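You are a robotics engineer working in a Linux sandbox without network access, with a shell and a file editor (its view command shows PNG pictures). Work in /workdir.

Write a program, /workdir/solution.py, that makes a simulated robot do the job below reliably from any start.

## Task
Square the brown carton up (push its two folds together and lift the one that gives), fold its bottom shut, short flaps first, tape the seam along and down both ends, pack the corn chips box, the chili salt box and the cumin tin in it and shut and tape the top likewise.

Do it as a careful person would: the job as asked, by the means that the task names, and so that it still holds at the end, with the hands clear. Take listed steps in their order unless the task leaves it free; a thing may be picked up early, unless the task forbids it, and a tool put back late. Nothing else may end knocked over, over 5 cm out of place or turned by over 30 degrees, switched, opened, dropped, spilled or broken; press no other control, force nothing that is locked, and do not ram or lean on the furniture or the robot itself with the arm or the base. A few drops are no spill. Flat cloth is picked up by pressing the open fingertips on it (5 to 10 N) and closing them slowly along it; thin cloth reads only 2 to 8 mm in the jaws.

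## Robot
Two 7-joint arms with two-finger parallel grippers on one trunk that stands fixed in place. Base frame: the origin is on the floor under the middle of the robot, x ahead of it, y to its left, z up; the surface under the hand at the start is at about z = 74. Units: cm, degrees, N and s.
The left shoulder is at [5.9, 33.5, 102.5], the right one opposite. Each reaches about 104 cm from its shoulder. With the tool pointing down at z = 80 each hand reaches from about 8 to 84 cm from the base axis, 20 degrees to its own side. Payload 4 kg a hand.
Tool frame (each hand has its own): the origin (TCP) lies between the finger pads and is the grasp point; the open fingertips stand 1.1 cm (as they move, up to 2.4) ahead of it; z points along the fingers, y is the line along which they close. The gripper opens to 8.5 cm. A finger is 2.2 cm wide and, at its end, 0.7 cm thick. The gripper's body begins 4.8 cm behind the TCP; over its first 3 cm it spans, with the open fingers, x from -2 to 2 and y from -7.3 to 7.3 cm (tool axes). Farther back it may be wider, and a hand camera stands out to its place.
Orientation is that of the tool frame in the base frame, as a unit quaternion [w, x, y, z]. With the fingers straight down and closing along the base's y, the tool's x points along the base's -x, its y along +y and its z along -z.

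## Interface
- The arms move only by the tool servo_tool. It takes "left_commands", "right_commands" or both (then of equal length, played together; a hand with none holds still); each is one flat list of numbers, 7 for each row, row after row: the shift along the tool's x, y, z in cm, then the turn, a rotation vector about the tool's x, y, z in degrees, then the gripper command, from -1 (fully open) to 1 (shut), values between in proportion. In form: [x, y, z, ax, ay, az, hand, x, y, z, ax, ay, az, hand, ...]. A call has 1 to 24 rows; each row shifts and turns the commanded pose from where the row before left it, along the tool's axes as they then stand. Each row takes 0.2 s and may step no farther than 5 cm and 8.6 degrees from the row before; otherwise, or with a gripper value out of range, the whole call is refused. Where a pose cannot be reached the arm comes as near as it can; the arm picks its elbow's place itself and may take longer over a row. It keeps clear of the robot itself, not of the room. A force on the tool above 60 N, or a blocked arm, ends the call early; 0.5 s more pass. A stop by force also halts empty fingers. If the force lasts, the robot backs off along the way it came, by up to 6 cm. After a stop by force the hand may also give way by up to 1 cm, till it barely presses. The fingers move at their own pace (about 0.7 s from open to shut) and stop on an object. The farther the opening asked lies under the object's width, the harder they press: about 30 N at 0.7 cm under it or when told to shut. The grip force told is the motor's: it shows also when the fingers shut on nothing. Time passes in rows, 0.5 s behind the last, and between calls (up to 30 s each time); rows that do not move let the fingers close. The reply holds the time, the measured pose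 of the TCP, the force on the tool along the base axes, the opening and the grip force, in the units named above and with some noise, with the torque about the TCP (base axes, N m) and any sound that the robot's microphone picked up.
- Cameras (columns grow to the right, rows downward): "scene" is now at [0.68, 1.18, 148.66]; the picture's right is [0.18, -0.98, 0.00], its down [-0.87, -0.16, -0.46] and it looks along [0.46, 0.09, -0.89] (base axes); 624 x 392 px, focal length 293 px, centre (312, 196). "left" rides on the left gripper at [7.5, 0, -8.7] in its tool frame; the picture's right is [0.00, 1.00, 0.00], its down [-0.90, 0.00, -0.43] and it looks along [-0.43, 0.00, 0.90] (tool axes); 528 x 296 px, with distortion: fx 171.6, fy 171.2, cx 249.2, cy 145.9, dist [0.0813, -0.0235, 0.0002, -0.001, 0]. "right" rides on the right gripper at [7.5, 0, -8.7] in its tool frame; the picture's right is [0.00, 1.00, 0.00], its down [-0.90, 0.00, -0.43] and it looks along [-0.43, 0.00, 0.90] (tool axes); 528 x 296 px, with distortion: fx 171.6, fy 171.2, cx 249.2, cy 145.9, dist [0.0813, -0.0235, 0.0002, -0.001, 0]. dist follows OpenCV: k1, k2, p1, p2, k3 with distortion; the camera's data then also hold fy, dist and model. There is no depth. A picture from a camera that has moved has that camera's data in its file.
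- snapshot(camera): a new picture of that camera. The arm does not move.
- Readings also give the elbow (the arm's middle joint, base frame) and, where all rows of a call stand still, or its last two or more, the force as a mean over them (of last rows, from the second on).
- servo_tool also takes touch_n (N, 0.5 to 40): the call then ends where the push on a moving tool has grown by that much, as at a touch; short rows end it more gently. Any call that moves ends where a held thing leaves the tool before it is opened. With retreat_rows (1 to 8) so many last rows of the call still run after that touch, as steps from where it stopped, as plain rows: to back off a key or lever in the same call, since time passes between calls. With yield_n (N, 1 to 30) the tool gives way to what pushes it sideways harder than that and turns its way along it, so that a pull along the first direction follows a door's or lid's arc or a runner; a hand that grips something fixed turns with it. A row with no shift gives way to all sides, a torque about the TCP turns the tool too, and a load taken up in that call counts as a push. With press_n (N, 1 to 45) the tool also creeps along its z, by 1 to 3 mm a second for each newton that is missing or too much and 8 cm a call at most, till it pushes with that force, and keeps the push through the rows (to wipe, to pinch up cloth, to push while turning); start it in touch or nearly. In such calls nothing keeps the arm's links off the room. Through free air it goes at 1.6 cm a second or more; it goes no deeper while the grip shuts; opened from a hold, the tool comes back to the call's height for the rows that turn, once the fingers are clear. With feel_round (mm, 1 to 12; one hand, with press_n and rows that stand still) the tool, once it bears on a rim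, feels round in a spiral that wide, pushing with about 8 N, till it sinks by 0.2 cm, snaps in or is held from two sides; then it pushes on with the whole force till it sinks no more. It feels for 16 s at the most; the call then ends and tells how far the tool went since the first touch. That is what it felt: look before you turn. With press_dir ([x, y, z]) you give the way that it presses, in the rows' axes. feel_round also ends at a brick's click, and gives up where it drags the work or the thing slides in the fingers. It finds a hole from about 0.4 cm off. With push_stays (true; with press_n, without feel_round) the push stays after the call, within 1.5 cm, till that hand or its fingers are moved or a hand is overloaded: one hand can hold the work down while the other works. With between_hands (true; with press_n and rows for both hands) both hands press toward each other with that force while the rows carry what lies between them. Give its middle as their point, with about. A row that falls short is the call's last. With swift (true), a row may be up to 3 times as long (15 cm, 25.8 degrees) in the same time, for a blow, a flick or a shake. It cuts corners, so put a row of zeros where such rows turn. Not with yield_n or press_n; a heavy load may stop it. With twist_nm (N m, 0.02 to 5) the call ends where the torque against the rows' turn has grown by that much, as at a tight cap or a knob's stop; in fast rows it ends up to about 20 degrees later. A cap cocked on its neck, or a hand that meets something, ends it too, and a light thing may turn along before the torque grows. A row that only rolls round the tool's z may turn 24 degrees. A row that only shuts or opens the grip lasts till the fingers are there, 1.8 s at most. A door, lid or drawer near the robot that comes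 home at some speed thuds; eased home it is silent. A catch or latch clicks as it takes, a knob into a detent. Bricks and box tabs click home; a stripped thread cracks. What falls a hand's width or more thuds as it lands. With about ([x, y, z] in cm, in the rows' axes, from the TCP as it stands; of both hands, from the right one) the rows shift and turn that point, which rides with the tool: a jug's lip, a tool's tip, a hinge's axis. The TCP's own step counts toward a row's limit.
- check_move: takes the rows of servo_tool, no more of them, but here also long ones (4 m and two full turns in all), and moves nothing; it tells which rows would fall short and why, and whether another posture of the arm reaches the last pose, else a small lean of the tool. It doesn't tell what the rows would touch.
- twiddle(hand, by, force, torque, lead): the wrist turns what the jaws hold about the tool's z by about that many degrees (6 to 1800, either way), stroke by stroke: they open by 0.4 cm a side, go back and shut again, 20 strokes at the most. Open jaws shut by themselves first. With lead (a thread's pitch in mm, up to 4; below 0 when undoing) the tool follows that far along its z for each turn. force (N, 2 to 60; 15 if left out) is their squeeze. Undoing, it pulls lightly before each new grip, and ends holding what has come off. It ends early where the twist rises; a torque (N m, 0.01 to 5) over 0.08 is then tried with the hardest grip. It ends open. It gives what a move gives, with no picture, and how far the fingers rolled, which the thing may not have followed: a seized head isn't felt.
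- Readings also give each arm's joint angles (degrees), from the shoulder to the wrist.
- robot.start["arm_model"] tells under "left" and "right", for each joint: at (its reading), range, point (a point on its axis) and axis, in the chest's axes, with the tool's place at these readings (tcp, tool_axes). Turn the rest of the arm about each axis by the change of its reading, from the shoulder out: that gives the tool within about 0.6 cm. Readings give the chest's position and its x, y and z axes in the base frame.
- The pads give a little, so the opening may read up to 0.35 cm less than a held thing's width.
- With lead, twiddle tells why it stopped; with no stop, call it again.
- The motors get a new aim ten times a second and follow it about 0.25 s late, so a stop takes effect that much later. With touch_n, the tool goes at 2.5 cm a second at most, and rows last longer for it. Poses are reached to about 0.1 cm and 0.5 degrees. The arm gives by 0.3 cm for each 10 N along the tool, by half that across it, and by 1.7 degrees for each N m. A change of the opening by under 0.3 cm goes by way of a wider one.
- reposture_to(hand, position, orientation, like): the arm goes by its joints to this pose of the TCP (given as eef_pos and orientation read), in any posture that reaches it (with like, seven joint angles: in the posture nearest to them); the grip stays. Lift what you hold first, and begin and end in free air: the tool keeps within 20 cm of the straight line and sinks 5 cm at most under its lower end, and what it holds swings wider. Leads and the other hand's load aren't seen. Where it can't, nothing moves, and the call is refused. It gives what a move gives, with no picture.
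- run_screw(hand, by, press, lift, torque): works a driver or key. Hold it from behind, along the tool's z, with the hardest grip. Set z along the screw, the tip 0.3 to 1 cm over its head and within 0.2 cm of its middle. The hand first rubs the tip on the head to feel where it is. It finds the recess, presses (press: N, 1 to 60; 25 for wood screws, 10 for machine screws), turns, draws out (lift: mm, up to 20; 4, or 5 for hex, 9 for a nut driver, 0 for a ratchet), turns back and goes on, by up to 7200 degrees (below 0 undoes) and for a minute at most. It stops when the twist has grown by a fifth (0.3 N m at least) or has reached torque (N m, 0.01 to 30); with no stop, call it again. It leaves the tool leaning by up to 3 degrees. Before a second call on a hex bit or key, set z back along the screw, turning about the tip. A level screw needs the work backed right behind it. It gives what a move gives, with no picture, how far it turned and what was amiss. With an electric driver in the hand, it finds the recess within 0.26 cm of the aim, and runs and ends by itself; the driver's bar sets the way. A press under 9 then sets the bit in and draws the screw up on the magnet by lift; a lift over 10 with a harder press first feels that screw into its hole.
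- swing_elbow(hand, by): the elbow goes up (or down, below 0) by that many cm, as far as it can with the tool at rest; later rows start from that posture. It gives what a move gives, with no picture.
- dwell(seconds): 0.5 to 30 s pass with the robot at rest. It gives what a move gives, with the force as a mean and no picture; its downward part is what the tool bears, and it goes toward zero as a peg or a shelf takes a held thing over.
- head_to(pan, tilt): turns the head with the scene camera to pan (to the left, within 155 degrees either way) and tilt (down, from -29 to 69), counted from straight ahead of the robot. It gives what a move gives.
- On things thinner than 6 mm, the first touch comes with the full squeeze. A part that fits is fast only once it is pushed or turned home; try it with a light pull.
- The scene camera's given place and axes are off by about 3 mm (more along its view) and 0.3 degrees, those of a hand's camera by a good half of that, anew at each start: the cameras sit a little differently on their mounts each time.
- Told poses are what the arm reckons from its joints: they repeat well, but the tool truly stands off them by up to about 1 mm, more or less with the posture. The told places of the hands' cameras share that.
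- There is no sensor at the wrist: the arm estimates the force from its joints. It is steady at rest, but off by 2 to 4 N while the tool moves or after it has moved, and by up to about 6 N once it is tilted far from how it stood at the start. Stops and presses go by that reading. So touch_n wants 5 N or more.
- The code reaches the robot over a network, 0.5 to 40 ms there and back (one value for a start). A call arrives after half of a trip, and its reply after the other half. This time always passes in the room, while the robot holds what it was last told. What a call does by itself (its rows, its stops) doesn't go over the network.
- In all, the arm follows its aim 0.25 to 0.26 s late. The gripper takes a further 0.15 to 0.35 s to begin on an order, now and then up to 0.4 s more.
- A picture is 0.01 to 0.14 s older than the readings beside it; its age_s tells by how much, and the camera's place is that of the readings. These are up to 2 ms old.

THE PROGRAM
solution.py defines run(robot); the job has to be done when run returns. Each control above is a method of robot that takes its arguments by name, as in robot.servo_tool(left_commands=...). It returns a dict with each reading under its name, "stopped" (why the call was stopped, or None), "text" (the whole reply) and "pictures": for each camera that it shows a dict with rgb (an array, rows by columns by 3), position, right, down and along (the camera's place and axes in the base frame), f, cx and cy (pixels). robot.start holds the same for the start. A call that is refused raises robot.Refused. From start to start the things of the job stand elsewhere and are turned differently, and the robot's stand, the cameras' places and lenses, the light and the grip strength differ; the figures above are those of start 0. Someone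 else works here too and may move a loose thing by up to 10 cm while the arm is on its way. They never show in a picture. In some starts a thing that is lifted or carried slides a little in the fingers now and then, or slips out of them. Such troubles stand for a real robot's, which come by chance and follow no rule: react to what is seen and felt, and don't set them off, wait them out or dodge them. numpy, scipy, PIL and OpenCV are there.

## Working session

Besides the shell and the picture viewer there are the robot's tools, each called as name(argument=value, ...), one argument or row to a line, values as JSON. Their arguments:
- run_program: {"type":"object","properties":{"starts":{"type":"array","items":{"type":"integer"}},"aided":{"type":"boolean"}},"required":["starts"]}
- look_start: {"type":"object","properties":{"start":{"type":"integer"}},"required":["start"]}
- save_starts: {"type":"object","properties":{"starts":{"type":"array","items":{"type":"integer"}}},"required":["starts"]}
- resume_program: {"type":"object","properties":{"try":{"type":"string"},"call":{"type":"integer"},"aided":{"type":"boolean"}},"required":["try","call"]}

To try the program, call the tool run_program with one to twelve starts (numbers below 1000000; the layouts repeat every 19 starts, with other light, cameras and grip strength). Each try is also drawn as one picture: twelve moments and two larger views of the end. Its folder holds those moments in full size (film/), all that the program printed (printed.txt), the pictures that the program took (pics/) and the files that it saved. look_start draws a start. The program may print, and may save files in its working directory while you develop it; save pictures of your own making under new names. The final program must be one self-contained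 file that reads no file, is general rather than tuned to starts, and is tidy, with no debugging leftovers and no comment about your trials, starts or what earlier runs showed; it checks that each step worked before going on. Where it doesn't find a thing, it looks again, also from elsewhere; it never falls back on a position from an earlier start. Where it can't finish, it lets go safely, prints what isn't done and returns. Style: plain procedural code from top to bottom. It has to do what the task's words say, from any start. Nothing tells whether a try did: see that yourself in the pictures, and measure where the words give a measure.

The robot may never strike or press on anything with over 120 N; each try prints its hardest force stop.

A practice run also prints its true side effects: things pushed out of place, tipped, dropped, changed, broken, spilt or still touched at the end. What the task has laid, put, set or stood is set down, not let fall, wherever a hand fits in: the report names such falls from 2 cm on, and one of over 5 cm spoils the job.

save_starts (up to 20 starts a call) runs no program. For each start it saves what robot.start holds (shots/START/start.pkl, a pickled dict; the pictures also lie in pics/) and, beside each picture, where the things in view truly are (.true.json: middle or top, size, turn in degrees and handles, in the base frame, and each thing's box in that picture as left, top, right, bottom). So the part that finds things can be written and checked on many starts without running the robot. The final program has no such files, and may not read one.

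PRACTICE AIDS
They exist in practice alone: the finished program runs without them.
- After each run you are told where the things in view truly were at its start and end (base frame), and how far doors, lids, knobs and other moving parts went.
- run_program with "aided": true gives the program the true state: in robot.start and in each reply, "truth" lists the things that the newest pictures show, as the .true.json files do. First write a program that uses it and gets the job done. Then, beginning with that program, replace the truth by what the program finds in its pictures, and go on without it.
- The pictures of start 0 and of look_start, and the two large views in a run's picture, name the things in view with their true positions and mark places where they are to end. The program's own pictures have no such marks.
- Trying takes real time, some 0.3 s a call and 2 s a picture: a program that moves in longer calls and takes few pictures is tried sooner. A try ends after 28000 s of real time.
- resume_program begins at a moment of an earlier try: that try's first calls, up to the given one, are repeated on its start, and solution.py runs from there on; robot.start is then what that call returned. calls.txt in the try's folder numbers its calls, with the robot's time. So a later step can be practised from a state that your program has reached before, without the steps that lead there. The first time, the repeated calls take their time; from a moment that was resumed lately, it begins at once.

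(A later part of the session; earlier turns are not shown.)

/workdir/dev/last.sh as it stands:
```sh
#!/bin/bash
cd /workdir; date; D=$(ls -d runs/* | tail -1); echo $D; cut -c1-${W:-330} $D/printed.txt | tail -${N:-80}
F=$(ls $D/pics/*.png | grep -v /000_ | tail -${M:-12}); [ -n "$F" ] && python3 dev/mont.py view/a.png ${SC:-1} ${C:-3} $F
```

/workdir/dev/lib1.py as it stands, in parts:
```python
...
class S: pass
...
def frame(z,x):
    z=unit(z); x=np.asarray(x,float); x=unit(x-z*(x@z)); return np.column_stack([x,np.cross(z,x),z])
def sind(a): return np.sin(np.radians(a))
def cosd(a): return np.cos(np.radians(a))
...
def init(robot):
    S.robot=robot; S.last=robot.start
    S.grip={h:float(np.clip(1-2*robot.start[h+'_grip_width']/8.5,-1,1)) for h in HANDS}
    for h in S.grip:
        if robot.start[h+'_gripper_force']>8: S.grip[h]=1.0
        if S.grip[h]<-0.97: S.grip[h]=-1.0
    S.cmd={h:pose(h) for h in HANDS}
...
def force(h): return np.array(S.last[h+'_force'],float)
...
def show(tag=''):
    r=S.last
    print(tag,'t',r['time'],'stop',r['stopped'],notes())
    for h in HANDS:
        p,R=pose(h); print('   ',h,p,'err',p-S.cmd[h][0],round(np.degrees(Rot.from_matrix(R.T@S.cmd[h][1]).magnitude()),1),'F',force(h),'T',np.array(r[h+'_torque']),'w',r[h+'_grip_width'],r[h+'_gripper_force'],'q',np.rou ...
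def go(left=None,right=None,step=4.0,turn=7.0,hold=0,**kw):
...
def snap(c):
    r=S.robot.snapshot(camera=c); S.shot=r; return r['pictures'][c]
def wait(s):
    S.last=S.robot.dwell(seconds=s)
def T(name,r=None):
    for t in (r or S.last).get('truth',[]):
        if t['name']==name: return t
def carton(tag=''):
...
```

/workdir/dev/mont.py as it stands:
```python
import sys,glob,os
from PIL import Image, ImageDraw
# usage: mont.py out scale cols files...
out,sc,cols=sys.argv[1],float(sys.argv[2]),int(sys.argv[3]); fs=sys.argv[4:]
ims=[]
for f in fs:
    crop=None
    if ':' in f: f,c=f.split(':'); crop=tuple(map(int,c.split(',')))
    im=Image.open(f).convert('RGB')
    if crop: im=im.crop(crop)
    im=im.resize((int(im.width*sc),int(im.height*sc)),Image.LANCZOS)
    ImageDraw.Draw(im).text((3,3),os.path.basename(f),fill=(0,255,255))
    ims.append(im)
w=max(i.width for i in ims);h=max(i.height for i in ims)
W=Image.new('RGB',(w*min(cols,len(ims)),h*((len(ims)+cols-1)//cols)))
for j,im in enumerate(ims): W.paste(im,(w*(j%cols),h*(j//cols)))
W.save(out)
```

resume_program(
  try="013_start0",
  call=2,
  aided=true,
)

```text
start 0: the program ran to its end; ended at 145 s after 90 calls; force stops 0; side effects: none; picture: runs/014_start0/film.png
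truly, at the start (base frame, cm): brown carton middle [39.3, -9.0, 74.2], turned -102.0 degrees; corn chips box middle [27.6, 12.2, 76.0], turned -76.0 degrees; brown carton inside top [35.0, -8.1, 81.8], turned -102.0 degrees; chili salt box middle [40.7, 17.2, 75.8], turned 5.0 degrees; cumin tin middle [50.2, 10.6, 75.9], turned -141.0 degrees; brown carton back top flap middle [44.9, -25.5, 75.1], turned to 0.0 degrees (shut 90.0, open 0.0); brown carton back wall middle [36.2, -23.7, 75.1], turned to 178.0 degrees (shut 90.0, open 0.0); brown carton front top flap middle [48.0, -10.9, 74.2], turned to 0.0 degrees (shut 90.0, open 0.0); brown carton left top flap middle [48.4, -7.4, 74.8], turned to 0.0 degrees (shut 90.0, open 0.0); brown carton left wall middle [40.1, -5.6, 74.8], turned to 2.0 degrees (shut 90.0, open 0.0); brown carton back bottom flap middle [27.5, -21.8, 75.1], turned to 0.0 degrees (shut 90.0, open 0.0); brown carton front bottom flap middle [30.7, -7.2, 74.2], turned to 0.0 degrees (shut 90.0, open 0.0); red tape gun middle [47.4, -52.3, 76.9], turned 25.0 degrees; carton leaflet middle [75.8, -6.7, 87.3], turned -99.0 degrees; brown carton left bottom flap middle [31.8, -3.8, 74.8], turned to 0.0 degrees (shut 90.0, open 0.0)
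truly, at the end (base frame, cm): brown carton middle [40.4, -5.7, 74.2], turned -102.0 degrees; corn chips box middle [27.4, 13.1, 76.0], turned -73.0 degrees; brown carton inside top [36.0, -4.8, 81.8], turned -102.0 degrees; chili salt box middle [40.7, 17.2, 75.8], turned 5.0 degrees; cumin tin middle [50.2, 10.6, 75.9], turned -141.0 degrees; brown carton back wall middle [37.2, -20.3, 75.4], turned to 176.7 degrees (shut 90.0, open 0.0); brown carton back bottom flap middle [28.5, -18.5, 75.4], turned to 0.0 degrees (shut 90.0, open 0.0); brown carton left wall middle [41.1, -2.3, 75.0], turned to 3.3 degrees (shut 90.0, open 0.0); brown carton back top flap middle [45.9, -22.2, 75.4], turned to 0.0 degrees (shut 90.0, open 0.0); brown carton left top flap middle [49.4, -4.0, 75.0], turned to -0.0 degrees (shut 90.0, open 0.0); brown carton left bottom flap middle [32.8, -0.5, 75.0], turned to -0.0 degrees (shut 90.0, open 0.0); brown carton front top flap middle [49.0, -7.6, 74.2], turned to 0.2 degrees (shut 90.0, open 0.0); brown carton front bottom flap middle [31.7, -3.8, 74.2], turned to 0.2 degrees (shut 90.0, open 0.0); red tape gun middle [47.4, -52.3, 76.9], turned 25.0 degrees; carton leaflet middle [75.8, -6.7, 87.3], turned -99.0 degrees
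truly, parts that move: brown carton back top flap turns from 90 (shut) to 0 (open) degrees: 0 at the start, 0 to 0 on the way, 0 at the end; brown carton back wall turns from 90 (shut) to 0 (open) degrees: 178 at the start, 135.7 to 178 on the way, 176.7 at the end; brown carton front top flap turns from 90 (shut) to 0 (open) degrees: 0 at the start, 0 to 0.2 on the way, 0.2 at the end; brown carton left top flap turns from 90 (shut) to 0 (open) degrees: 0 at the start, 0 to 0 on the way, -0 at the end; brown carton left wall turns from 90 (shut) to 0 (open) degrees: 2 at the start, 2 to 44.3 on the way, 3.3 at the end; brown carton back bottom flap turns from 90 (shut) to 0 (open) degrees: 0 at the start, 0 to 0 on the way, 0 at the end; brown carton front bottom flap turns from 90 (shut) to 0 (open) degrees: 0 at the start, 0 to 0.2 on the way, 0.2 at the end; brown carton left bottom flap turns from 90 (shut) to 0 (open) degrees: 0 at the start, 0 to 0 on the way, -0 at the end
== 8 0.4 1.0 d 0.75 F 11.6
   3 w 2.0 tilt 1 74.4 F 11.7 -0.4
   6 w 2.0 tilt 3 74.7 F 12.0 -1.9
   10 w 2.1 tilt 4 75.0 F 12.9 -0.5
   15 w 2.1 tilt 6 75.4 F 12.7 0.0
   20 w 2.1 tilt 8 75.7 F 15.3 0.5
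   25 w 2.1 tilt 10 76.1 F 17.9 2.2
   30 w 2.1 tilt 12 76.5 F 21.6 1.7
   35 w 2.4 tilt 14 76.8 F 23.9 4.4
   40 w 44.3 tilt 0 74.2 F 6.5 2.2
flat t40.1 c [39.4, -9.0, 74.2] yaw -102.0 tilt 0 | bF0 bK0 bL0 tF0 tK0 tL0 wK175 wL5 | FL [-0.7  0.1  0.1] FR [-0.2  1.3  0.5] 
== 8 0.4 0.35 d 0.91 F 11.5
   3 w 8.7 tilt 0 74.2 F 11.2 -1.1
   6 w 11.9 tilt 0 74.2 F 10.0 -0.1
   10 w 15.8 tilt 0 74.2 F 9.0 0.5
flat t57.5 c [39.3, -9.2, 74.2] yaw -102.0 tilt 0 | bF0 bK0 bL0 tF0 tK0 tL0 wK175 wL5 | FL [-0.4 -0.9 -1.1] FR [ 1.5  1.7 -1.5] 
== 3 0.25 1.0 d 0.79 F 11.2
   3 w 8.8 tilt 0 74.2 F 11.4 0.9
   6 w 11.6 tilt 0 74.2 F 11.2 -0.3
   10 w 15.8 tilt 0 74.2 F 10.5 0.6
flat t73.5 c [39.3, -9.4, 74.2] yaw -102.0 tilt 0 | bF0 bK0 bL0 tF0 tK0 tL0 wK175 wL5 | FL [-0.8  0.  -1.7] FR [-0.1 -0.6 -2.1] 
== 8 0.55 1.15 d 2.15 F 11.4
   3 w 7.6 tilt 0 74.2 F 11.3 -2.5
   6 w 6.7 tilt 2 74.5 F 10.8 -2.2
   10 w 2.9 tilt 5 75.1 F 10.4 0.2
   15 w 2.0 tilt 7 75.6 F 11.1 -1.4
   20 w 2.0 tilt 9 76.0 F 13.2 -1.0
   25 w 2.0 tilt 12 76.3 F 15.7 2.0
   30 w 2.0 tilt 13 76.7 F 19.3 1.9
   35 w 2.1 tilt 15 77.0 F 23.6 2.9
   40 w 2.1 tilt 17 77.3 F 24.5 4.0
flat t109.2 c [40.4, -5.4, 74.2] yaw -102.0 tilt 0 | bF0 bK0 bL-0 tF0 tK0 tL-0 wK177 wL3 | FL [-0.6  0.5 -0.3] FR [-0.2  0.4 -0.9] 
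== 8 0.4 0.8 d 0.79 F 12.1
   3 w 5.9 tilt 0 74.2 F 11.5 -1.8
   6 w 9.0 tilt 0 74.2 F 11.4 -1.5
   10 w 13.0 tilt 0 74.2 F 10.8 1.0
flat t126.5 c [40.4, -5.5, 74.2] yaw -102.0 tilt 0 | bF0 bK0 bL-0 tF0 tK0 tL-0 wK177 wL3 | FL [ 0.1  1.1 -1.7] FR [ 2.7  2.2 -1.2] 
== 8 0.4 1.0 d 1.69 F 24.5
   3 w 6.9 tilt 0 74.2 F 23.9 -0.5
   6 w 9.9 tilt 0 74.2 F 23.0 0.9
   10 w 14.0 tilt 0 74.2 F 22.3 3.3
flat t145.4 c [40.4, -5.7, 74.2] yaw -102.0 tilt 0 | bF0 bK0 bL-0 tF0 tK0 tL-0 wK177 wL3 | FL [-0.4  1.1 -0.8] FR [ 2.3  0.8 -1.8]
```

```bash
cd /workdir && W=150 N=70 M=0 bash dev/last.sh
```

```text
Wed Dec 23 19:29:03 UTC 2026
runs/014_start0
== 8 0.4 1.0 d 0.75 F 11.6
   3 w 2.0 tilt 1 74.4 F 11.7 -0.4
   6 w 2.0 tilt 3 74.7 F 12.0 -1.9
   10 w 2.1 tilt 4 75.0 F 12.9 -0.5
   15 w 2.1 tilt 6 75.4 F 12.7 0.0
   20 w 2.1 tilt 8 75.7 F 15.3 0.5
   25 w 2.1 tilt 10 76.1 F 17.9 2.2
   30 w 2.1 tilt 12 76.5 F 21.6 1.7
   35 w 2.4 tilt 14 76.8 F 23.9 4.4
   40 w 44.3 tilt 0 74.2 F 6.5 2.2
flat t40.1 c [39.4, -9.0, 74.2] yaw -102.0 tilt 0 | bF0 bK0 bL0 tF0 tK0 tL0 wK175 wL5 | FL [-0.7  0.1  0.1] FR [-0.2  1.3  0.5] 
== 8 0.4 0.35 d 0.91 F 11.5
   3 w 8.7 tilt 0 74.2 F 11.2 -1.1
   6 w 11.9 tilt 0 74.2 F 10.0 -0.1
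   10 w 15.8 tilt 0 74.2 F 9.0 0.5
flat t57.5 c [39.3, -9.2, 74.2] yaw -102.0 tilt 0 | bF0 bK0 bL0 tF0 tK0 tL0 wK175 wL5 | FL [-0.4 -0.9 -1.1] FR [ 1.5  1.7 -1.5] 
== 3 0.25 1.0 d 0.79 F 11.2
   3 w 8.8 tilt 0 74.2 F 11.4 0.9
   6 w 11.6 tilt 0 74.2 F 11.2 -0.3
   10 w 15.8 tilt 0 74.2 F 10.5 0.6
flat t73.5 c [39.3, -9.4, 74.2] yaw -102.0 tilt 0 | bF0 bK0 bL0 tF0 tK0 tL0 wK175 wL5 | FL [-0.8  0.  -1.7] FR [-0.1 -0.6 -2.1] 
== 8 0.55 1.15 d 2.15 F 11.4
   3 w 7.6 tilt 0 74.2 F 11.3 -2.5
   6 w 6.7 tilt 2 74.5 F 10.8 -2.2
   10 w 2.9 tilt 5 75.1 F 10.4 0.2
   15 w 2.0 tilt 7 75.6 F 11.1 -1.4
   20 w 2.0 tilt 9 76.0 F 13.2 -1.0
   25 w 2.0 tilt 12 76.3 F 15.7 2.0
   30 w 2.0 tilt 13 76.7 F 19.3 1.9
   35 w 2.1 tilt 15 77.0 F 23.6 2.9
   40 w 2.1 tilt 17 77.3 F 24.5 4.0
flat t109.2 c [40.4, -5.4, 74.2] yaw -102.0 tilt 0 | bF0 bK0 bL-0 tF0 tK0 tL-0 wK177 wL3 | FL [-0.6  0.5 -0.3] FR [-0.2  0.4 -0.9] 
== 8 0.4 0.8 d 0.79 F 12.1
   3 w 5.9 tilt 0 74.2 F 11.5 -1.8
   6 w 9.0 tilt 0 74.2 F 11.4 -1.5
   10 w 13.0 tilt 0 74.2 F 10.8 1.0
flat t126.5 c [40.4, -5.5, 74.2] yaw -102.0 tilt 0 | bF0 bK0 bL-0 tF0 tK0 tL-0 wK177 wL3 | FL [ 0.1  1.1 -1.7] FR [ 2.7  2.2 -1.2] 
== 8 0.4 1.0 d 1.69 F 24.5
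   3 w 6.9 tilt 0 74.2 F 23.9 -0.5
   6 w 9.9 tilt 0 74.2 F 23.0 0.9
   10 w 14.0 tilt 0 74.2 F 22.3 3.3
flat t145.4 c [40.4, -5.7, 74.2] yaw -102.0 tilt 0 | bF0 bK0 bL-0 tF0 tK0 tL-0 wK177 wL3 | FL [-0.4  1.1 -0.8] FR [ 2.3  0.8 -1.8] 
```

```bash
cd /workdir && cat > dev/e8.py <<'E'
def run(robot):
    init(robot)
    tl=14
    for tL,hL,hR,th0 in VAR:
        snap('scene')
        t=T('brown carton',S.shot) or T('brown carton'); c=np.array(t['centre']); c[2]=74; a=np.radians(t['yaw']); u=np.array([np.cos(a),np.sin(a),0]); v=np.cross(Z,u)
        A=c-11.0*u; B=c+11*u; C=c+26.0*u
        def stop(s,h):
            R=frame(-Z*cosd(tL)+u*sind(tL),-u)
            return (A+s*u+h*Z-R@np.array([-1.1,0,1.1]),R,-1)
        RR=frame(-Z*cosd(tl)-u*sind(tl),-v); o=RR[:,1]*np.sign(RR[:,1]@u)
        def tip(p): return (p-RR[:,2]*1.1-o*4.25,RR,-1)
        go(left=[stop(-1,3),stop(-1,hL)],right=[tip(C+1*u+3*Z),tip(C+u+hR*Z)],step=2)
        def arc(th): return tip(B+u*(15*cosd(th)-d)+Z*(hR+15*sind(th)))
        d=0.6; go(left=[stop(d,hL)],right=[arc(0)],step=0.4)
        out=[]
        for k in range(10):
            go(left=[stop(d,hL)],right=[arc(th0)],step=0.4,hold=1)
            F=(force('right')-force('left'))@u/2
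            w=T('brown carton left wall')['now']; t=T('brown carton')
            out.append(f"F{F:.0f} w{w} t{t and t['tilt']}")
            if F>42 or w>3.5 or S.last['stopped']: break
            d+=.35
        print('==',tL,hL,hR,th0,' | '.join(out))
        if w>3.5: return
        go(right=[arc(0)],step=.4)
        go(left=[stop(-1,hL),stop(-1,3)],right=[tip(C+u+hR*Z),tip(C+u+4*Z)],step=1)
E
(cat dev/lib1.py dev/e8.py; echo "VAR=[(3,.25,.35,4),(8,.4,.35,4),(3,.25,1.0,4),(8,.4,1.0,4)]") > solution.py
```

```text
(no output)
```

resume_program(
  try="013_start0",
  call=2,
  aided=true,
)

```text
start 0: the program ran to its end; ended at 21 s after 7 calls; force stops 0; side effects: carton is still touched; carton right is still touched; carton left is still touched; picture: runs/015_start0/film.png
truly, at the start (base frame, cm): brown carton middle [39.3, -9.0, 74.2], turned -102.0 degrees; corn chips box middle [27.6, 12.2, 76.0], turned -76.0 degrees; brown carton inside top [35.0, -8.1, 81.8], turned -102.0 degrees; chili salt box middle [40.7, 17.2, 75.8], turned 5.0 degrees; cumin tin middle [50.2, 10.6, 75.9], turned -141.0 degrees; brown carton back top flap middle [44.9, -25.5, 75.1], turned to 0.0 degrees (shut 90.0, open 0.0); brown carton back wall middle [36.2, -23.7, 75.1], turned to 178.0 degrees (shut 90.0, open 0.0); brown carton front top flap middle [48.0, -10.9, 74.2], turned to 0.0 degrees (shut 90.0, open 0.0); brown carton left top flap middle [48.4, -7.4, 74.8], turned to 0.0 degrees (shut 90.0, open 0.0); brown carton left wall middle [40.1, -5.6, 74.8], turned to 2.0 degrees (shut 90.0, open 0.0); brown carton back bottom flap middle [27.5, -21.8, 75.1], turned to 0.0 degrees (shut 90.0, open 0.0); brown carton front bottom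 flap middle [30.7, -7.2, 74.2], turned to 0.0 degrees (shut 90.0, open 0.0); red tape gun middle [47.4, -52.3, 76.9], turned 25.0 degrees; carton leaflet middle [75.8, -6.7, 87.3], turned -99.0 degrees; brown carton left bottom flap middle [31.8, -3.8, 74.8], turned to 0.0 degrees (shut 90.0, open 0.0)
truly, at the end (base frame, cm): brown carton middle [39.4, -8.9, 74.2], turned -102.0 degrees; corn chips box middle [27.6, 12.2, 76.0], turned -76.0 degrees; brown carton inside top [35.0, -8.0, 81.8], turned -102.0 degrees; chili salt box middle [40.7, 17.2, 75.8], turned 5.0 degrees; cumin tin middle [50.2, 10.6, 75.9], turned -141.0 degrees; brown carton back wall middle [36.3, -23.5, 76.2], turned to 173.7 degrees (shut 90.0, open 0.0); brown carton left wall middle [40.1, -5.4, 75.4], turned to 6.3 degrees (shut 90.0, open 0.0); brown carton back bottom flap middle [27.6, -21.6, 76.2], turned to 0.0 degrees (shut 90.0, open 0.0); brown carton back top flap middle [44.9, -25.4, 76.2], turned to 0.0 degrees (shut 90.0, open 0.0); brown carton left bottom flap middle [31.8, -3.7, 75.4], turned to 0.0 degrees (shut 90.0, open 0.0); brown carton left top flap middle [48.4, -7.2, 75.4], turned to 0.0 degrees (shut 90.0, open 0.0); brown carton front bottom flap middle [30.7, -7.1, 74.2], turned to 0.0 degrees (shut 90.0, open 0.0); brown carton front top flap middle [48.1, -10.8, 74.2], turned to 0.0 degrees (shut 90.0, open 0.0); red tape gun middle [47.4, -52.3, 76.9], turned 25.0 degrees; carton leaflet middle [75.8, -6.7, 87.3], turned -99.0 degrees
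truly, parts that move: brown carton back top flap turns from 90 (shut) to 0 (open) degrees: 0 at the start, 0 to 0 on the way, 0 at the end; brown carton back wall turns from 90 (shut) to 0 (open) degrees: 178 at the start, 173.7 to 178 on the way, 173.7 at the end; brown carton front top flap turns from 90 (shut) to 0 (open) degrees: 0 at the start, 0 to 0 on the way, 0 at the end; brown carton left top flap turns from 90 (shut) to 0 (open) degrees: 0 at the start, 0 to 0 on the way, 0 at the end; brown carton left wall turns from 90 (shut) to 0 (open) degrees: 2 at the start, 2 to 6.3 on the way, 6.3 at the end; brown carton back bottom flap turns from 90 (shut) to 0 (open) degrees: 0 at the start, 0 to 0 on the way, 0 at the end; brown carton front bottom flap turns from 90 (shut) to 0 (open) degrees: 0 at the start, 0 to 0 on the way, 0 at the end; brown carton left bottom flap turns from 90 (shut) to 0 (open) degrees: 0 at the start, 0 to 0 on the way, 0 at the end
== 3 0.25 0.35 4 F9 w2.0 t2 | F16 w2.0 t2 | F22 w2.0 t2 | F26 w6.3 t0
```

```bash
cd /workdir && sed -i 's/d+=.35/d+=.2/; s/range(10)/range(16)/' dev/e8.py && (cat dev/lib1.py dev/e8.py; echo "VAR=[(8,.4,1.0,4)]") > solution.py
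```

```text
(no output)
```

resume_program(
  try="013_start0",
  call=2,
  aided=true,
)

```text
start 0: the program ran to its end; ended at 23 s after 9 calls; force stops 0; side effects: carton is still touched; carton back is still touched; carton left is still touched; picture: runs/016_start0/film.png
truly, at the start (base frame, cm): brown carton middle [39.3, -9.0, 74.2], turned -102.0 degrees; corn chips box middle [27.6, 12.2, 76.0], turned -76.0 degrees; brown carton inside top [35.0, -8.1, 81.8], turned -102.0 degrees; chili salt box middle [40.7, 17.2, 75.8], turned 5.0 degrees; cumin tin middle [50.2, 10.6, 75.9], turned -141.0 degrees; brown carton back top flap middle [44.9, -25.5, 75.1], turned to 0.0 degrees (shut 90.0, open 0.0); brown carton back wall middle [36.2, -23.7, 75.1], turned to 178.0 degrees (shut 90.0, open 0.0); brown carton front top flap middle [48.0, -10.9, 74.2], turned to 0.0 degrees (shut 90.0, open 0.0); brown carton left top flap middle [48.4, -7.4, 74.8], turned to 0.0 degrees (shut 90.0, open 0.0); brown carton left wall middle [40.1, -5.6, 74.8], turned to 2.0 degrees (shut 90.0, open 0.0); brown carton back bottom flap middle [27.5, -21.8, 75.1], turned to 0.0 degrees (shut 90.0, open 0.0); brown carton front bottom flap middle [30.7, -7.2, 74.2], turned to 0.0 degrees (shut 90.0, open 0.0); red tape gun middle [47.4, -52.3, 76.9], turned 25.0 degrees; carton leaflet middle [75.8, -6.7, 87.3], turned -99.0 degrees; brown carton left bottom flap middle [31.8, -3.8, 74.8], turned to 0.0 degrees (shut 90.0, open 0.0)
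truly, at the end (base frame, cm): brown carton middle [39.3, -8.9, 74.2], turned -102.0 degrees; corn chips box middle [27.6, 12.2, 76.0], turned -76.0 degrees; brown carton inside top [35.0, -8.0, 81.8], turned -102.0 degrees; chili salt box middle [40.7, 17.2, 75.8], turned 5.0 degrees; cumin tin middle [50.2, 10.6, 75.9], turned -141.0 degrees; brown carton back wall middle [36.2, -23.5, 76.2], turned to 173.7 degrees (shut 90.0, open 0.0); brown carton left wall middle [40.1, -5.5, 75.4], turned to 6.3 degrees (shut 90.0, open 0.0); brown carton back bottom flap middle [27.5, -21.6, 76.2], turned to 0.0 degrees (shut 90.0, open 0.0); brown carton back top flap middle [44.9, -25.4, 76.2], turned to 0.0 degrees (shut 90.0, open 0.0); brown carton left bottom flap middle [31.8, -3.7, 75.4], turned to 0.0 degrees (shut 90.0, open 0.0); brown carton left top flap middle [48.4, -7.3, 75.4], turned to 0.0 degrees (shut 90.0, open 0.0); brown carton front bottom flap middle [30.7, -7.1, 74.2], turned to 0.0 degrees (shut 90.0, open 0.0); brown carton front top flap middle [48.0, -10.8, 74.2], turned to 0.0 degrees (shut 90.0, open 0.0); red tape gun middle [47.4, -52.3, 76.9], turned 25.0 degrees; carton leaflet middle [75.8, -6.7, 87.3], turned -99.0 degrees
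truly, parts that move: brown carton back top flap turns from 90 (shut) to 0 (open) degrees: 0 at the start, 0 to 0 on the way, 0 at the end; brown carton back wall turns from 90 (shut) to 0 (open) degrees: 178 at the start, 173.7 to 178 on the way, 173.7 at the end; brown carton front top flap turns from 90 (shut) to 0 (open) degrees: 0 at the start, 0 to 0 on the way, 0 at the end; brown carton left top flap turns from 90 (shut) to 0 (open) degrees: 0 at the start, 0 to 0 on the way, 0 at the end; brown carton left wall turns from 90 (shut) to 0 (open) degrees: 2 at the start, 2 to 6.3 on the way, 6.3 at the end; brown carton back bottom flap turns from 90 (shut) to 0 (open) degrees: 0 at the start, 0 to 0 on the way, 0 at the end; brown carton front bottom flap turns from 90 (shut) to 0 (open) degrees: 0 at the start, 0 to 0 on the way, 0 at the end; brown carton left bottom flap turns from 90 (shut) to 0 (open) degrees: 0 at the start, 0 to 0 on the way, 0 at the end
== 8 0.4 1.0 4 F9 w2.0 t2 | F13 w2.0 t2 | F17 w2.1 t2 | F20 w2.1 t2 | F22 w3.1 t1 | F25 w6.3 t0
```

```bash
cd /workdir && cat > dev/e7.py <<'E'
def run(robot):
    init(robot)
    c=np.array([39.3,-9.0,74]); a=np.radians(-102); u=np.array([np.cos(a),np.sin(a),0]); v=np.cross(Z,u)
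    A=c-11*u; B=c+11*u
    def stop(s,tl,h=0.15):
        R=frame(-Z*cosd(tl)+u*sind(tl),-u)
        return (A+s*u+(h+2.2*sind(tl))*Z-R@np.array([-1.1,0,1.1]),R,-1)
    tl=14
    RR=frame(-Z*cosd(tl)-u*sind(tl),-v); o=RR[:,1]*np.sign(RR[:,1]@u)
    def tip(p): return (p-RR[:,2]*1.1-o*4.25,RR,-1)
    def hook(s,th,down=0):
        C=B+s*u+u*(15*cosd(th)+0.3)+Z*(15*sind(th)+0.75-down)
        return tip(C+RR[:,2]*8.5*np.tan(np.radians(tl)))
    hr=.5
    def arc(s,th,d): return tip(B+u*(s+15*cosd(th)-d)+Z*(hr+15*sind(th)-min(1.3,max(0,th-8)/25)))
    go(left=[stop(-1.5,4,3),stop(-1.5,4)],right=[tip(c+27.5*u+3*Z),arc(0,0,-1.5)],step=2)
    go(left=[stop(.7,4)],right=[arc(0,0,.7)],step=0.4); carton('touch')
    go(left=[stop(.7,4),stop(2.2,4)],right=[arc(0,4,.7),arc(0,4,2.2)],step=0.2,hold=2); carton('squeeze')
    for th,d in [(10,2.0),(15,1.4),(20,.9),(30,.5)]:
        go(left=[stop(d,4)],right=[arc(0,th,d)],step=0.5); carton(f'th {th}')
    for s,th,tt in [(0,40,8),(2,50,12),(6,60,18),(10,70,25),(13,80,32),(14,90,36),(14,98,36)]:
        go(left=[stop(s,tt)],right=[arc(s,th,0)],step=0.8,turn=3); carton(f'th {th}')
        if S.last['stopped']: return
    snap('scene'); show()
    for dn in(0,.2,.4,.6):
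        go(right=[hook(s,100,dn)],step=.3,hold=2); carton('press')
        if force('right')[2]>5: break
    go(left=[stop(s-3,36,1),stop(s-6,20,22)],step=2); carton('left off'); snap('scene')
    for th in(110,120,130,140,148,155):
        go(right=[hook(s,th-4,dn),hook(s,th,dn)],step=.8); carton(f'{th}')
    snap('scene')
    for th in(140,130,120,110,100,90):
        go(right=[hook(s,th+5,dn-.3),hook(s,th,dn-.3 if th>105 else -.6)],step=.8); carton(f'{th}')
    p,R,_=hook(s,90,-6)
    go(right=[(p+3*u,R)],step=1); carton('off'); wait(3); carton('off')
    snap('scene')
E
cat dev/lib1.py dev/e7.py > solution.py; sed -i 's/print(tag,f"t{S.last\[.time.\]}",c,\(.*\),notes() or ..)/print(tag,f"t{S.last['"'"'time'"'"']}",c,\1)/' dev/lib1.py; grep -n "print(tag,f" dev/lib1.py; cat dev/lib1.py dev/e7.py > solution.py
```

```text
130:    print(tag,f"t{S.last['time']}",c,' '.join(sorted(s)),'| FL',force('left'),'FR',force('right'))
```

resume_program(
  try="013_start0",
  call=2,
  aided=true,
)

```text
start 0: the program ran to its end; ended at 62 s after 34 calls; force stops 2, the hardest at 72 N; side effects: none; picture: runs/017_start0/film.png
truly, at the start (base frame, cm): brown carton middle [39.3, -9.0, 74.2], turned -102.0 degrees; corn chips box middle [27.6, 12.2, 76.0], turned -76.0 degrees; brown carton inside top [35.0, -8.1, 81.8], turned -102.0 degrees; chili salt box middle [40.7, 17.2, 75.8], turned 5.0 degrees; cumin tin middle [50.2, 10.6, 75.9], turned -141.0 degrees; brown carton back top flap middle [44.9, -25.5, 75.1], turned to 0.0 degrees (shut 90.0, open 0.0); brown carton back wall middle [36.2, -23.7, 75.1], turned to 178.0 degrees (shut 90.0, open 0.0); brown carton front top flap middle [48.0, -10.9, 74.2], turned to 0.0 degrees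 (shut 90.0, open 0.0); brown carton left top flap middle [48.4, -7.4, 74.8], turned to 0.0 degrees (shut 90.0, open 0.0); brown carton left wall middle [40.1, -5.6, 74.8], turned to 2.0 degrees (shut 90.0, open 0.0); brown carton back bottom flap middle [27.5, -21.8, 75.1], turned to 0.0 degrees (shut 90.0, open 0.0); brown carton front bottom flap middle [30.7, -7.2, 74.2], turned to 0.0 degrees (shut 90.0, open 0.0); red tape gun middle [47.4, -52.3, 76.9], turned 25.0 degrees; carton leaflet middle [75.8, -6.7, 87.3], turned -99.0 degrees; brown carton left bottom flap middle [31.8, -3.8, 74.8], turned to 0.0 degrees (shut 90.0, open 0.0)
truly, at the end (base frame, cm): brown carton middle [36.9, -19.9, 74.2], turned -102.0 degrees; corn chips box middle [27.6, 12.2, 76.0], turned -76.0 degrees; chili salt box middle [40.7, 17.2, 75.8], turned 5.0 degrees; cumin tin middle [50.2, 10.6, 75.9], turned -141.0 degrees; brown carton right wall middle [34.5, -30.9, 81.9], turned to 89.8 degrees (shut 90.0, open 0.0); brown carton back wall middle [36.9, -19.9, 89.5], turned to 90.2 degrees (shut 90.0, open 0.0); brown carton left wall middle [39.2, -9.0, 81.9], turned to 89.8 degrees (shut 90.0, open 0.0); brown carton right top flap middle [42.8, -32.6, 81.8], turned to -0.0 degrees (shut 90.0, open 0.0); brown carton right bottom flap middle [26.2, -29.1, 81.8], turned to -0.0 degrees (shut 90.0, open 0.0); brown carton back top flap middle [45.6, -21.8, 89.5], turned to 0.0 degrees (shut 90.0, open 0.0); brown carton back bottom flap middle [28.2, -18.1, 89.5], turned to 0.0 degrees (shut 90.0, open 0.0); brown carton left top flap middle [47.5, -10.8, 81.9], turned to 0.0 degrees (shut 90.0, open 0.0); brown carton left bottom flap middle [30.9, -7.2, 81.9], turned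 to 0.0 degrees (shut 90.0, open 0.0); brown carton front top flap middle [45.6, -21.8, 74.2], turned to 0.2 degrees (shut 90.0, open 0.0); brown carton front bottom flap middle [28.2, -18.0, 74.2], turned to 0.2 degrees (shut 90.0, open 0.0); red tape gun middle [47.4, -52.3, 76.9], turned 25.0 degrees
truly, parts that move: brown carton back top flap turns from 90 (shut) to 0 (open) degrees: 0 at the start, 0 to 0 on the way, 0 at the end; brown carton back wall turns from 90 (shut) to 0 (open) degrees: 178 at the start, 45 to 178 on the way, 90.2 at the end; brown carton front top flap turns from 90 (shut) to 0 (open) degrees: 0 at the start, 0 to 0.2 on the way, 0.2 at the end; brown carton left top flap turns from 90 (shut) to 0 (open) degrees: 0 at the start, 0 to 0 on the way, 0 at the end; brown carton left wall turns from 90 (shut) to 0 (open) degrees: 2 at the start, 2 to 135 on the way, 89.8 at the end; brown carton back bottom flap turns from 90 (shut) to 0 (open) degrees: 0 at the start, 0 to 0 on the way, 0 at the end; brown carton front bottom flap turns from 90 (shut) to 0 (open) degrees: 0 at the start, 0 to 0.2 on the way, 0.2 at the end; brown carton left bottom flap turns from 90 (shut) to 0 (open) degrees: 0 at the start, 0 to 0 on the way, 0 at the end
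K0 bL0 bR-0 tF0 tK0 tL0 wK61 wL119 | FL [-1.4  0.7 -1.1] FR [0.2 0.3 2.3]
130 t44.1 c [36.8, -20.9, 74.2] yaw -102.0 tilt 0 | bF0 bK0 bL0 bR-0 tF0 tK0 tL0 wK50 wL130 | FL [-1.7  0.6 -1.4] FR [0.7 0.8 0.8]
140 t45.4 c [37.2, -19.8, 74.2] yaw -102.0 tilt 0 | bF0 bK0 bL0 bR-0 tF0 tK0 tL0 wK45 wL135 | FL [-1.2 -0.2 -1.1] FR [ -0.5 -10.4  24.5]
  !! stopped in row 4 (right hand): the force on the tool passed its limit at 72 N (the readings are from after the stop); the commanded pose is now the measured one ['stops so far: 1, the hardest at 72 N', 'stopped in row 4 (right hand): the force on the tool passed its limit at 72 N (the readings are from after the stop); the commanded pose is now the measured one']
148 t46.8 c [37.4, -19.1, 74.2] yaw -102.0 tilt 0 | bF0 bK0 bL0 bR-0 tF0 tK0 tL0 wK45 wL135 | FL [-0.2 -0.5 -0.3] FR [ 2.  -1.5  3.9]
  !! stopped in row 5 (right hand): the force on the tool passed its limit at 70 N (the readings are from after the stop); the commanded pose is now the measured one ['stops so far: 2, the hardest at 72 N', 'stopped in row 5 (right hand): the force on the tool passed its limit at 70 N (the readings are from after the stop); the commanded pose is now the measured one']
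155 t48.1 c [37.4, -19.0, 74.2] yaw -102.0 tilt 0 | bF0 bK0 bL0 bR-0 tF0 tK0 tL0 wK45 wL135 | FL [-0.1 -0.5 -1.9] FR [ 0.2 -1.9  5. ]
140 t49.7 c [37.4, -19.0, 74.2] yaw -102.0 tilt 0 | bF0 bK0 bL0 bR-0 tF0 tK0 tL0 tR-0 wK45 wL135 wR135 | FL [-0.8 -0.8 -1.7] FR [ 6.5  4.2 15.2]
130 t51.0 c [36.9, -19.9, 74.2] yaw -102.0 tilt 0 | bF0 bK0 bL0 bR-0 tF0 tK0 tL0 tR-0 wK52 wL128 wR128 | FL [ 0.1 -0.1 -1.4] FR [2.1 1.9 0. ]
120 t52.4 c [36.9, -19.9, 74.2] yaw -102.0 tilt 0 | bF0 bK0 bL0 bR-0 tF0 tK0 tL0 tR-0 wK62 wL118 wR118 | FL [ 0.1 -0.3 -1.6] FR [ 1.   0.5 -1. ]
110 t53.7 c [36.9, -19.9, 74.2] yaw -102.0 tilt 0 | bF0 bK0 bL0 bR-0 tF0 tK0 tL0 tR-0 wK74 wL106 wR106 | FL [ 0.4 -0.2 -2.1] FR [ 1.   0.1 -0.3]
100 t55.0 c [36.9, -19.9, 74.2] yaw -102.0 tilt 0 | bF0 bK0 bL0 bR-0 tF0 tK0 tL0 tR-0 wK89 wL91 wR91 | FL [ 0.5 -0.1 -1.7] FR [ 2.1 -0.8 -1.3]
90 t56.4 c [36.9, -19.9, 74.2] yaw -102.0 tilt 0 | bF0 bK0 bL0 bR-0 tF0 tK0 tL0 tR-0 wK90 wL90 wR90 | FL [-0.1 -0.5 -0.8] FR [-1.3  0.8 -0.5]
off t58.3 c [36.9, -19.9, 74.2] yaw -102.0 tilt 0 | bF0 bK0 bL0 bR-0 tF0 tK0 tL0 tR-0 wK90 wL90 wR90 | FL [-0.6  0.  -0.9] FR [ 1.2  1.4 -1.2]
off t61.9 c [36.9, -19.9, 74.2] yaw -102.0 tilt 0 | bF0 bK0 bL0 bR-0 tF0 tK0 tL0 tR-0 wK90 wL90 wR90 | FL [-1.  -0.5 -0.9] FR [ 1.4  0.7 -1.4]
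```

```bash
cd /workdir && cut -c1-170 runs/017_start0/printed.txt | sed 's/bF[-0-9]* bK[-0-9]* bL[-0-9]* //; s/tF[-0-9]* tK[-0-9]* tL[-0-9]* //' | head -24; cat runs/017_start0/calls.txt | tr '\n' ';'; N=0 M=4 C=2 bash dev/last.sh
cat > dev/e9.py <<'E'
def run(robot):
    init(robot)
    c=np.array([39.3,-9.0,74]); a=np.radians(-102); u=np.array([np.cos(a),np.sin(a),0]); v=np.cross(Z,u)
    A=c-11*u; B=c+11*u; tl=14; s=13
    RR=frame(-Z*cosd(tl)-u*sind(tl),-v); o=RR[:,1]*np.sign(RR[:,1]@u)
    def tip(p): return (p-RR[:,2]*1.1-o*4.25,RR,-1)
    def hook(s,th,down=0):
        C=B+s*u+u*(15*cosd(th)+0.3)+Z*(15*sind(th)+0.75-down)
        return tip(C+RR[:,2]*8.5*np.tan(np.radians(tl)))
    dn=.2
    for mx,hold in((130,0),(130,4),(130,15),(135,0),(135,4)):
        go(right=[hook(s,th,dn) for th in range(110,mx+1,5)],step=1.5); carton('in')
        if hold: wait(hold)
        go(right=[hook(s,th,dn-.2 if th>100 else -.6) for th in range(mx,59,-5)],step=1.5,hold=2); carton(f'{mx} {hold}')
        if (mx,hold)!=(135,4): go(right=[hook(s,th,dn if th>100 else -.6) for th in range(60,106,5)],step=1.5); carton('re')
E
cat dev/lib1.py dev/e9.py > solution.py
```

```text
touch t17.4 c [39.3, -9.0, 74.2] yaw -102.0 tilt 0 | wK178 wL2 | FL [ 1.4 11.5  1.9] FR [ -2.8 -10.7  -0.5]
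squeeze t21.2 c [39.3, -9.0, 74.2] yaw -102.0 tilt 0 | wK174 wL6 | FL [ 5.4 28.9  5.9] FR [ -1.8 -27.1   1.5]
th 10 t22.3 c [39.3, -9.0, 74.2] yaw -102.0 tilt 0 | wK168 wL12 | FL [ 4.1 28.9  5.8] FR [ -3.  -27.6   1.7]
th 15 t23.4 c [39.3, -9.0, 74.2] yaw -102.0 tilt 0 | wK163 wL17 | FL [ 3.5 23.   4.6] FR [ -4.9 -24.3   3.4]
th 20 t24.6 c [39.3, -9.0, 74.2] yaw -102.0 tilt 0 | wK159 wL21 | FL [ 3.2 15.8  3.2] FR [ -1.8 -12.5   3. ]
th 30 t26.1 c [39.3, -9.0, 74.2] yaw -102.0 tilt 0 | wK151 wL29 | FL [ 2.3 10.8  2.2] FR [ -1.4 -10.7   2.1]
th 40 t27.3 c [39.3, -8.7, 74.2] yaw -102.0 tilt 0 | wK143 wL37 | FL [ 0.6  5.8 -0.5] FR [ 0.2 -8.9  1.6]
th 50 t28.4 c [39.0, -10.6, 74.3] yaw -102.0 tilt 1 | wK133 wL47 | FL [ 0.   8.9 -1.9] FR [ 0.  -7.2  1. ]
th 60 t29.9 c [38.3, -14.2, 74.4] yaw -102.0 tilt 1 | wK123 wL57 | FL [ 0.7 12.4 -0.6] FR [ 0.  -7.6  5. ]
th 70 t31.5 c [37.5, -18.0, 74.6] yaw -102.0 tilt 2 | wK112 wL68 | FL [ 1.8 14.   0.5] FR [ 0.1 -5.7 11.8]
th 80 t32.8 c [36.6, -21.7, 74.8] yaw -102.0 tilt 3 | wK97 wL83 | FL [-0.6  2.2 -1.6] FR [ 2.3 -1.8 -1.9]
th 90 t34.0 c [36.4, -22.7, 74.9] yaw -102.0 tilt 3 | wK86 wL94 | FL [-2.3  2.  -2.2] FR [ 2.8 -3.   0. ]
th 98 t35.1 c [36.4, -22.7, 74.9] yaw -102.0 tilt 3 | wK77 wL103 | FL [-1.1  1.8 -2.1] FR [ 1.9 -2.3 -0.9]
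 t 35.1 stop None []
    left [ 39.04 -10.36  75.5 ] err [ 0.04  0.07 -0.19] 0.2 F [-1.1  1.8 -2.1] T [-0.24 -0.15  0.03] w 8.53 0.0 q [   2   67  -55  105 -124  -17   22] el [ 44.  33. 119.]
    right [ 35.31 -27.58  90.17] err [-0.03  0.06  0.02] 0.1 F [ 1.9 -2.3 -0.9] T [0.03 0.3  0.13] w 8.53 0.6 q [-62  42 -89 128  41  50 118] el [ 18. -58. 134.]
press t36.9 c [36.5, -22.7, 74.9] yaw -102.0 tilt 4 | bR-0 wK74 wL106 | FL [ 1.2  5.  -1. ] FR [-0.3 -3.8  7.8]
left off t40.0 c [36.8, -21.2, 74.2] yaw -102.0 tilt 0 | bR-0 wK83 wL97 | FL [-0.5  0.4 -1.1] FR [ 1.9 -0.2  1.5]
110 t41.4 c [36.8, -21.1, 74.2] yaw -102.0 tilt 0 | bR-0 wK72 wL108 | FL [-1.6  0.5 -0.6] FR [ 0.4 -0.1  3.2]
120 t42.8 c [36.8, -21.1, 74.2] yaw -102.0 tilt 0 | bR-0 wK61 wL119 | FL [-1.4  0.7 -1.1] FR [0.2 0.3 2.3]
130 t44.1 c [36.8, -20.9, 74.2] yaw -102.0 tilt 0 | bR-0 wK50 wL130 | FL [-1.7  0.6 -1.4] FR [0.7 0.8 0.8]
140 t45.4 c [37.2, -19.8, 74.2] yaw -102.0 tilt 0 | bR-0 wK45 wL135 | FL [-1.2 -0.2 -1.1] FR [ -0.5 -10.4  24.5]
  !! stopped in row 4 (right hand): the force on the tool passed its limit at 72 N (the readings are from after the stop); the commanded pose is now the measured one ['st
148 t46.8 c [37.4, -19.1, 74.2] yaw -102.0 tilt 0 | bR-0 wK45 wL135 | FL [-0.2 -0.5 -0.3] FR [ 2.  -1.5  3.9]
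1 10.4 s reposture_to;2 13.4 s reposture_to;3 15.7 s servo_tool;4 17.4 s servo_tool;5 21.2 s servo_tool;6 22.3 s servo_tool;7 23.4 s servo_tool;8 24.6 s servo_tool;9 26.1 s servo_tool;10 27.3 s servo_tool;11 28.4 s servo_tool;12 29.9 s servo_tool;13 31.5 s servo_tool;14 32.8 s servo_tool;15 34.0 s servo_tool;16 35.1 s servo_tool;17 35.1 s snapshot;18 36.9 s servo_tool;19 40.0 s servo_tool;20 40.1 s snapshot;21 41.4 s servo_tool;22 42.8 s servo_tool;23 44.1 s servo_tool;24 45.4 s servo_tool;25 46.8 s servo_tool;26 48.1 s servo_tool;27 48.1 s snapshot;28 49.7 s servo_tool;29 51.0 s servo_tool;30 52.4 s servo_tool;31 53.7 s servo_tool;32 55.0 s servo_tool;33 56.4 s servo_tool;34 58.3 s servo_tool;35 61.9 s dwell;36 61.9 s snapshot;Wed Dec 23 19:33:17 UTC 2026
runs/017_start0
```

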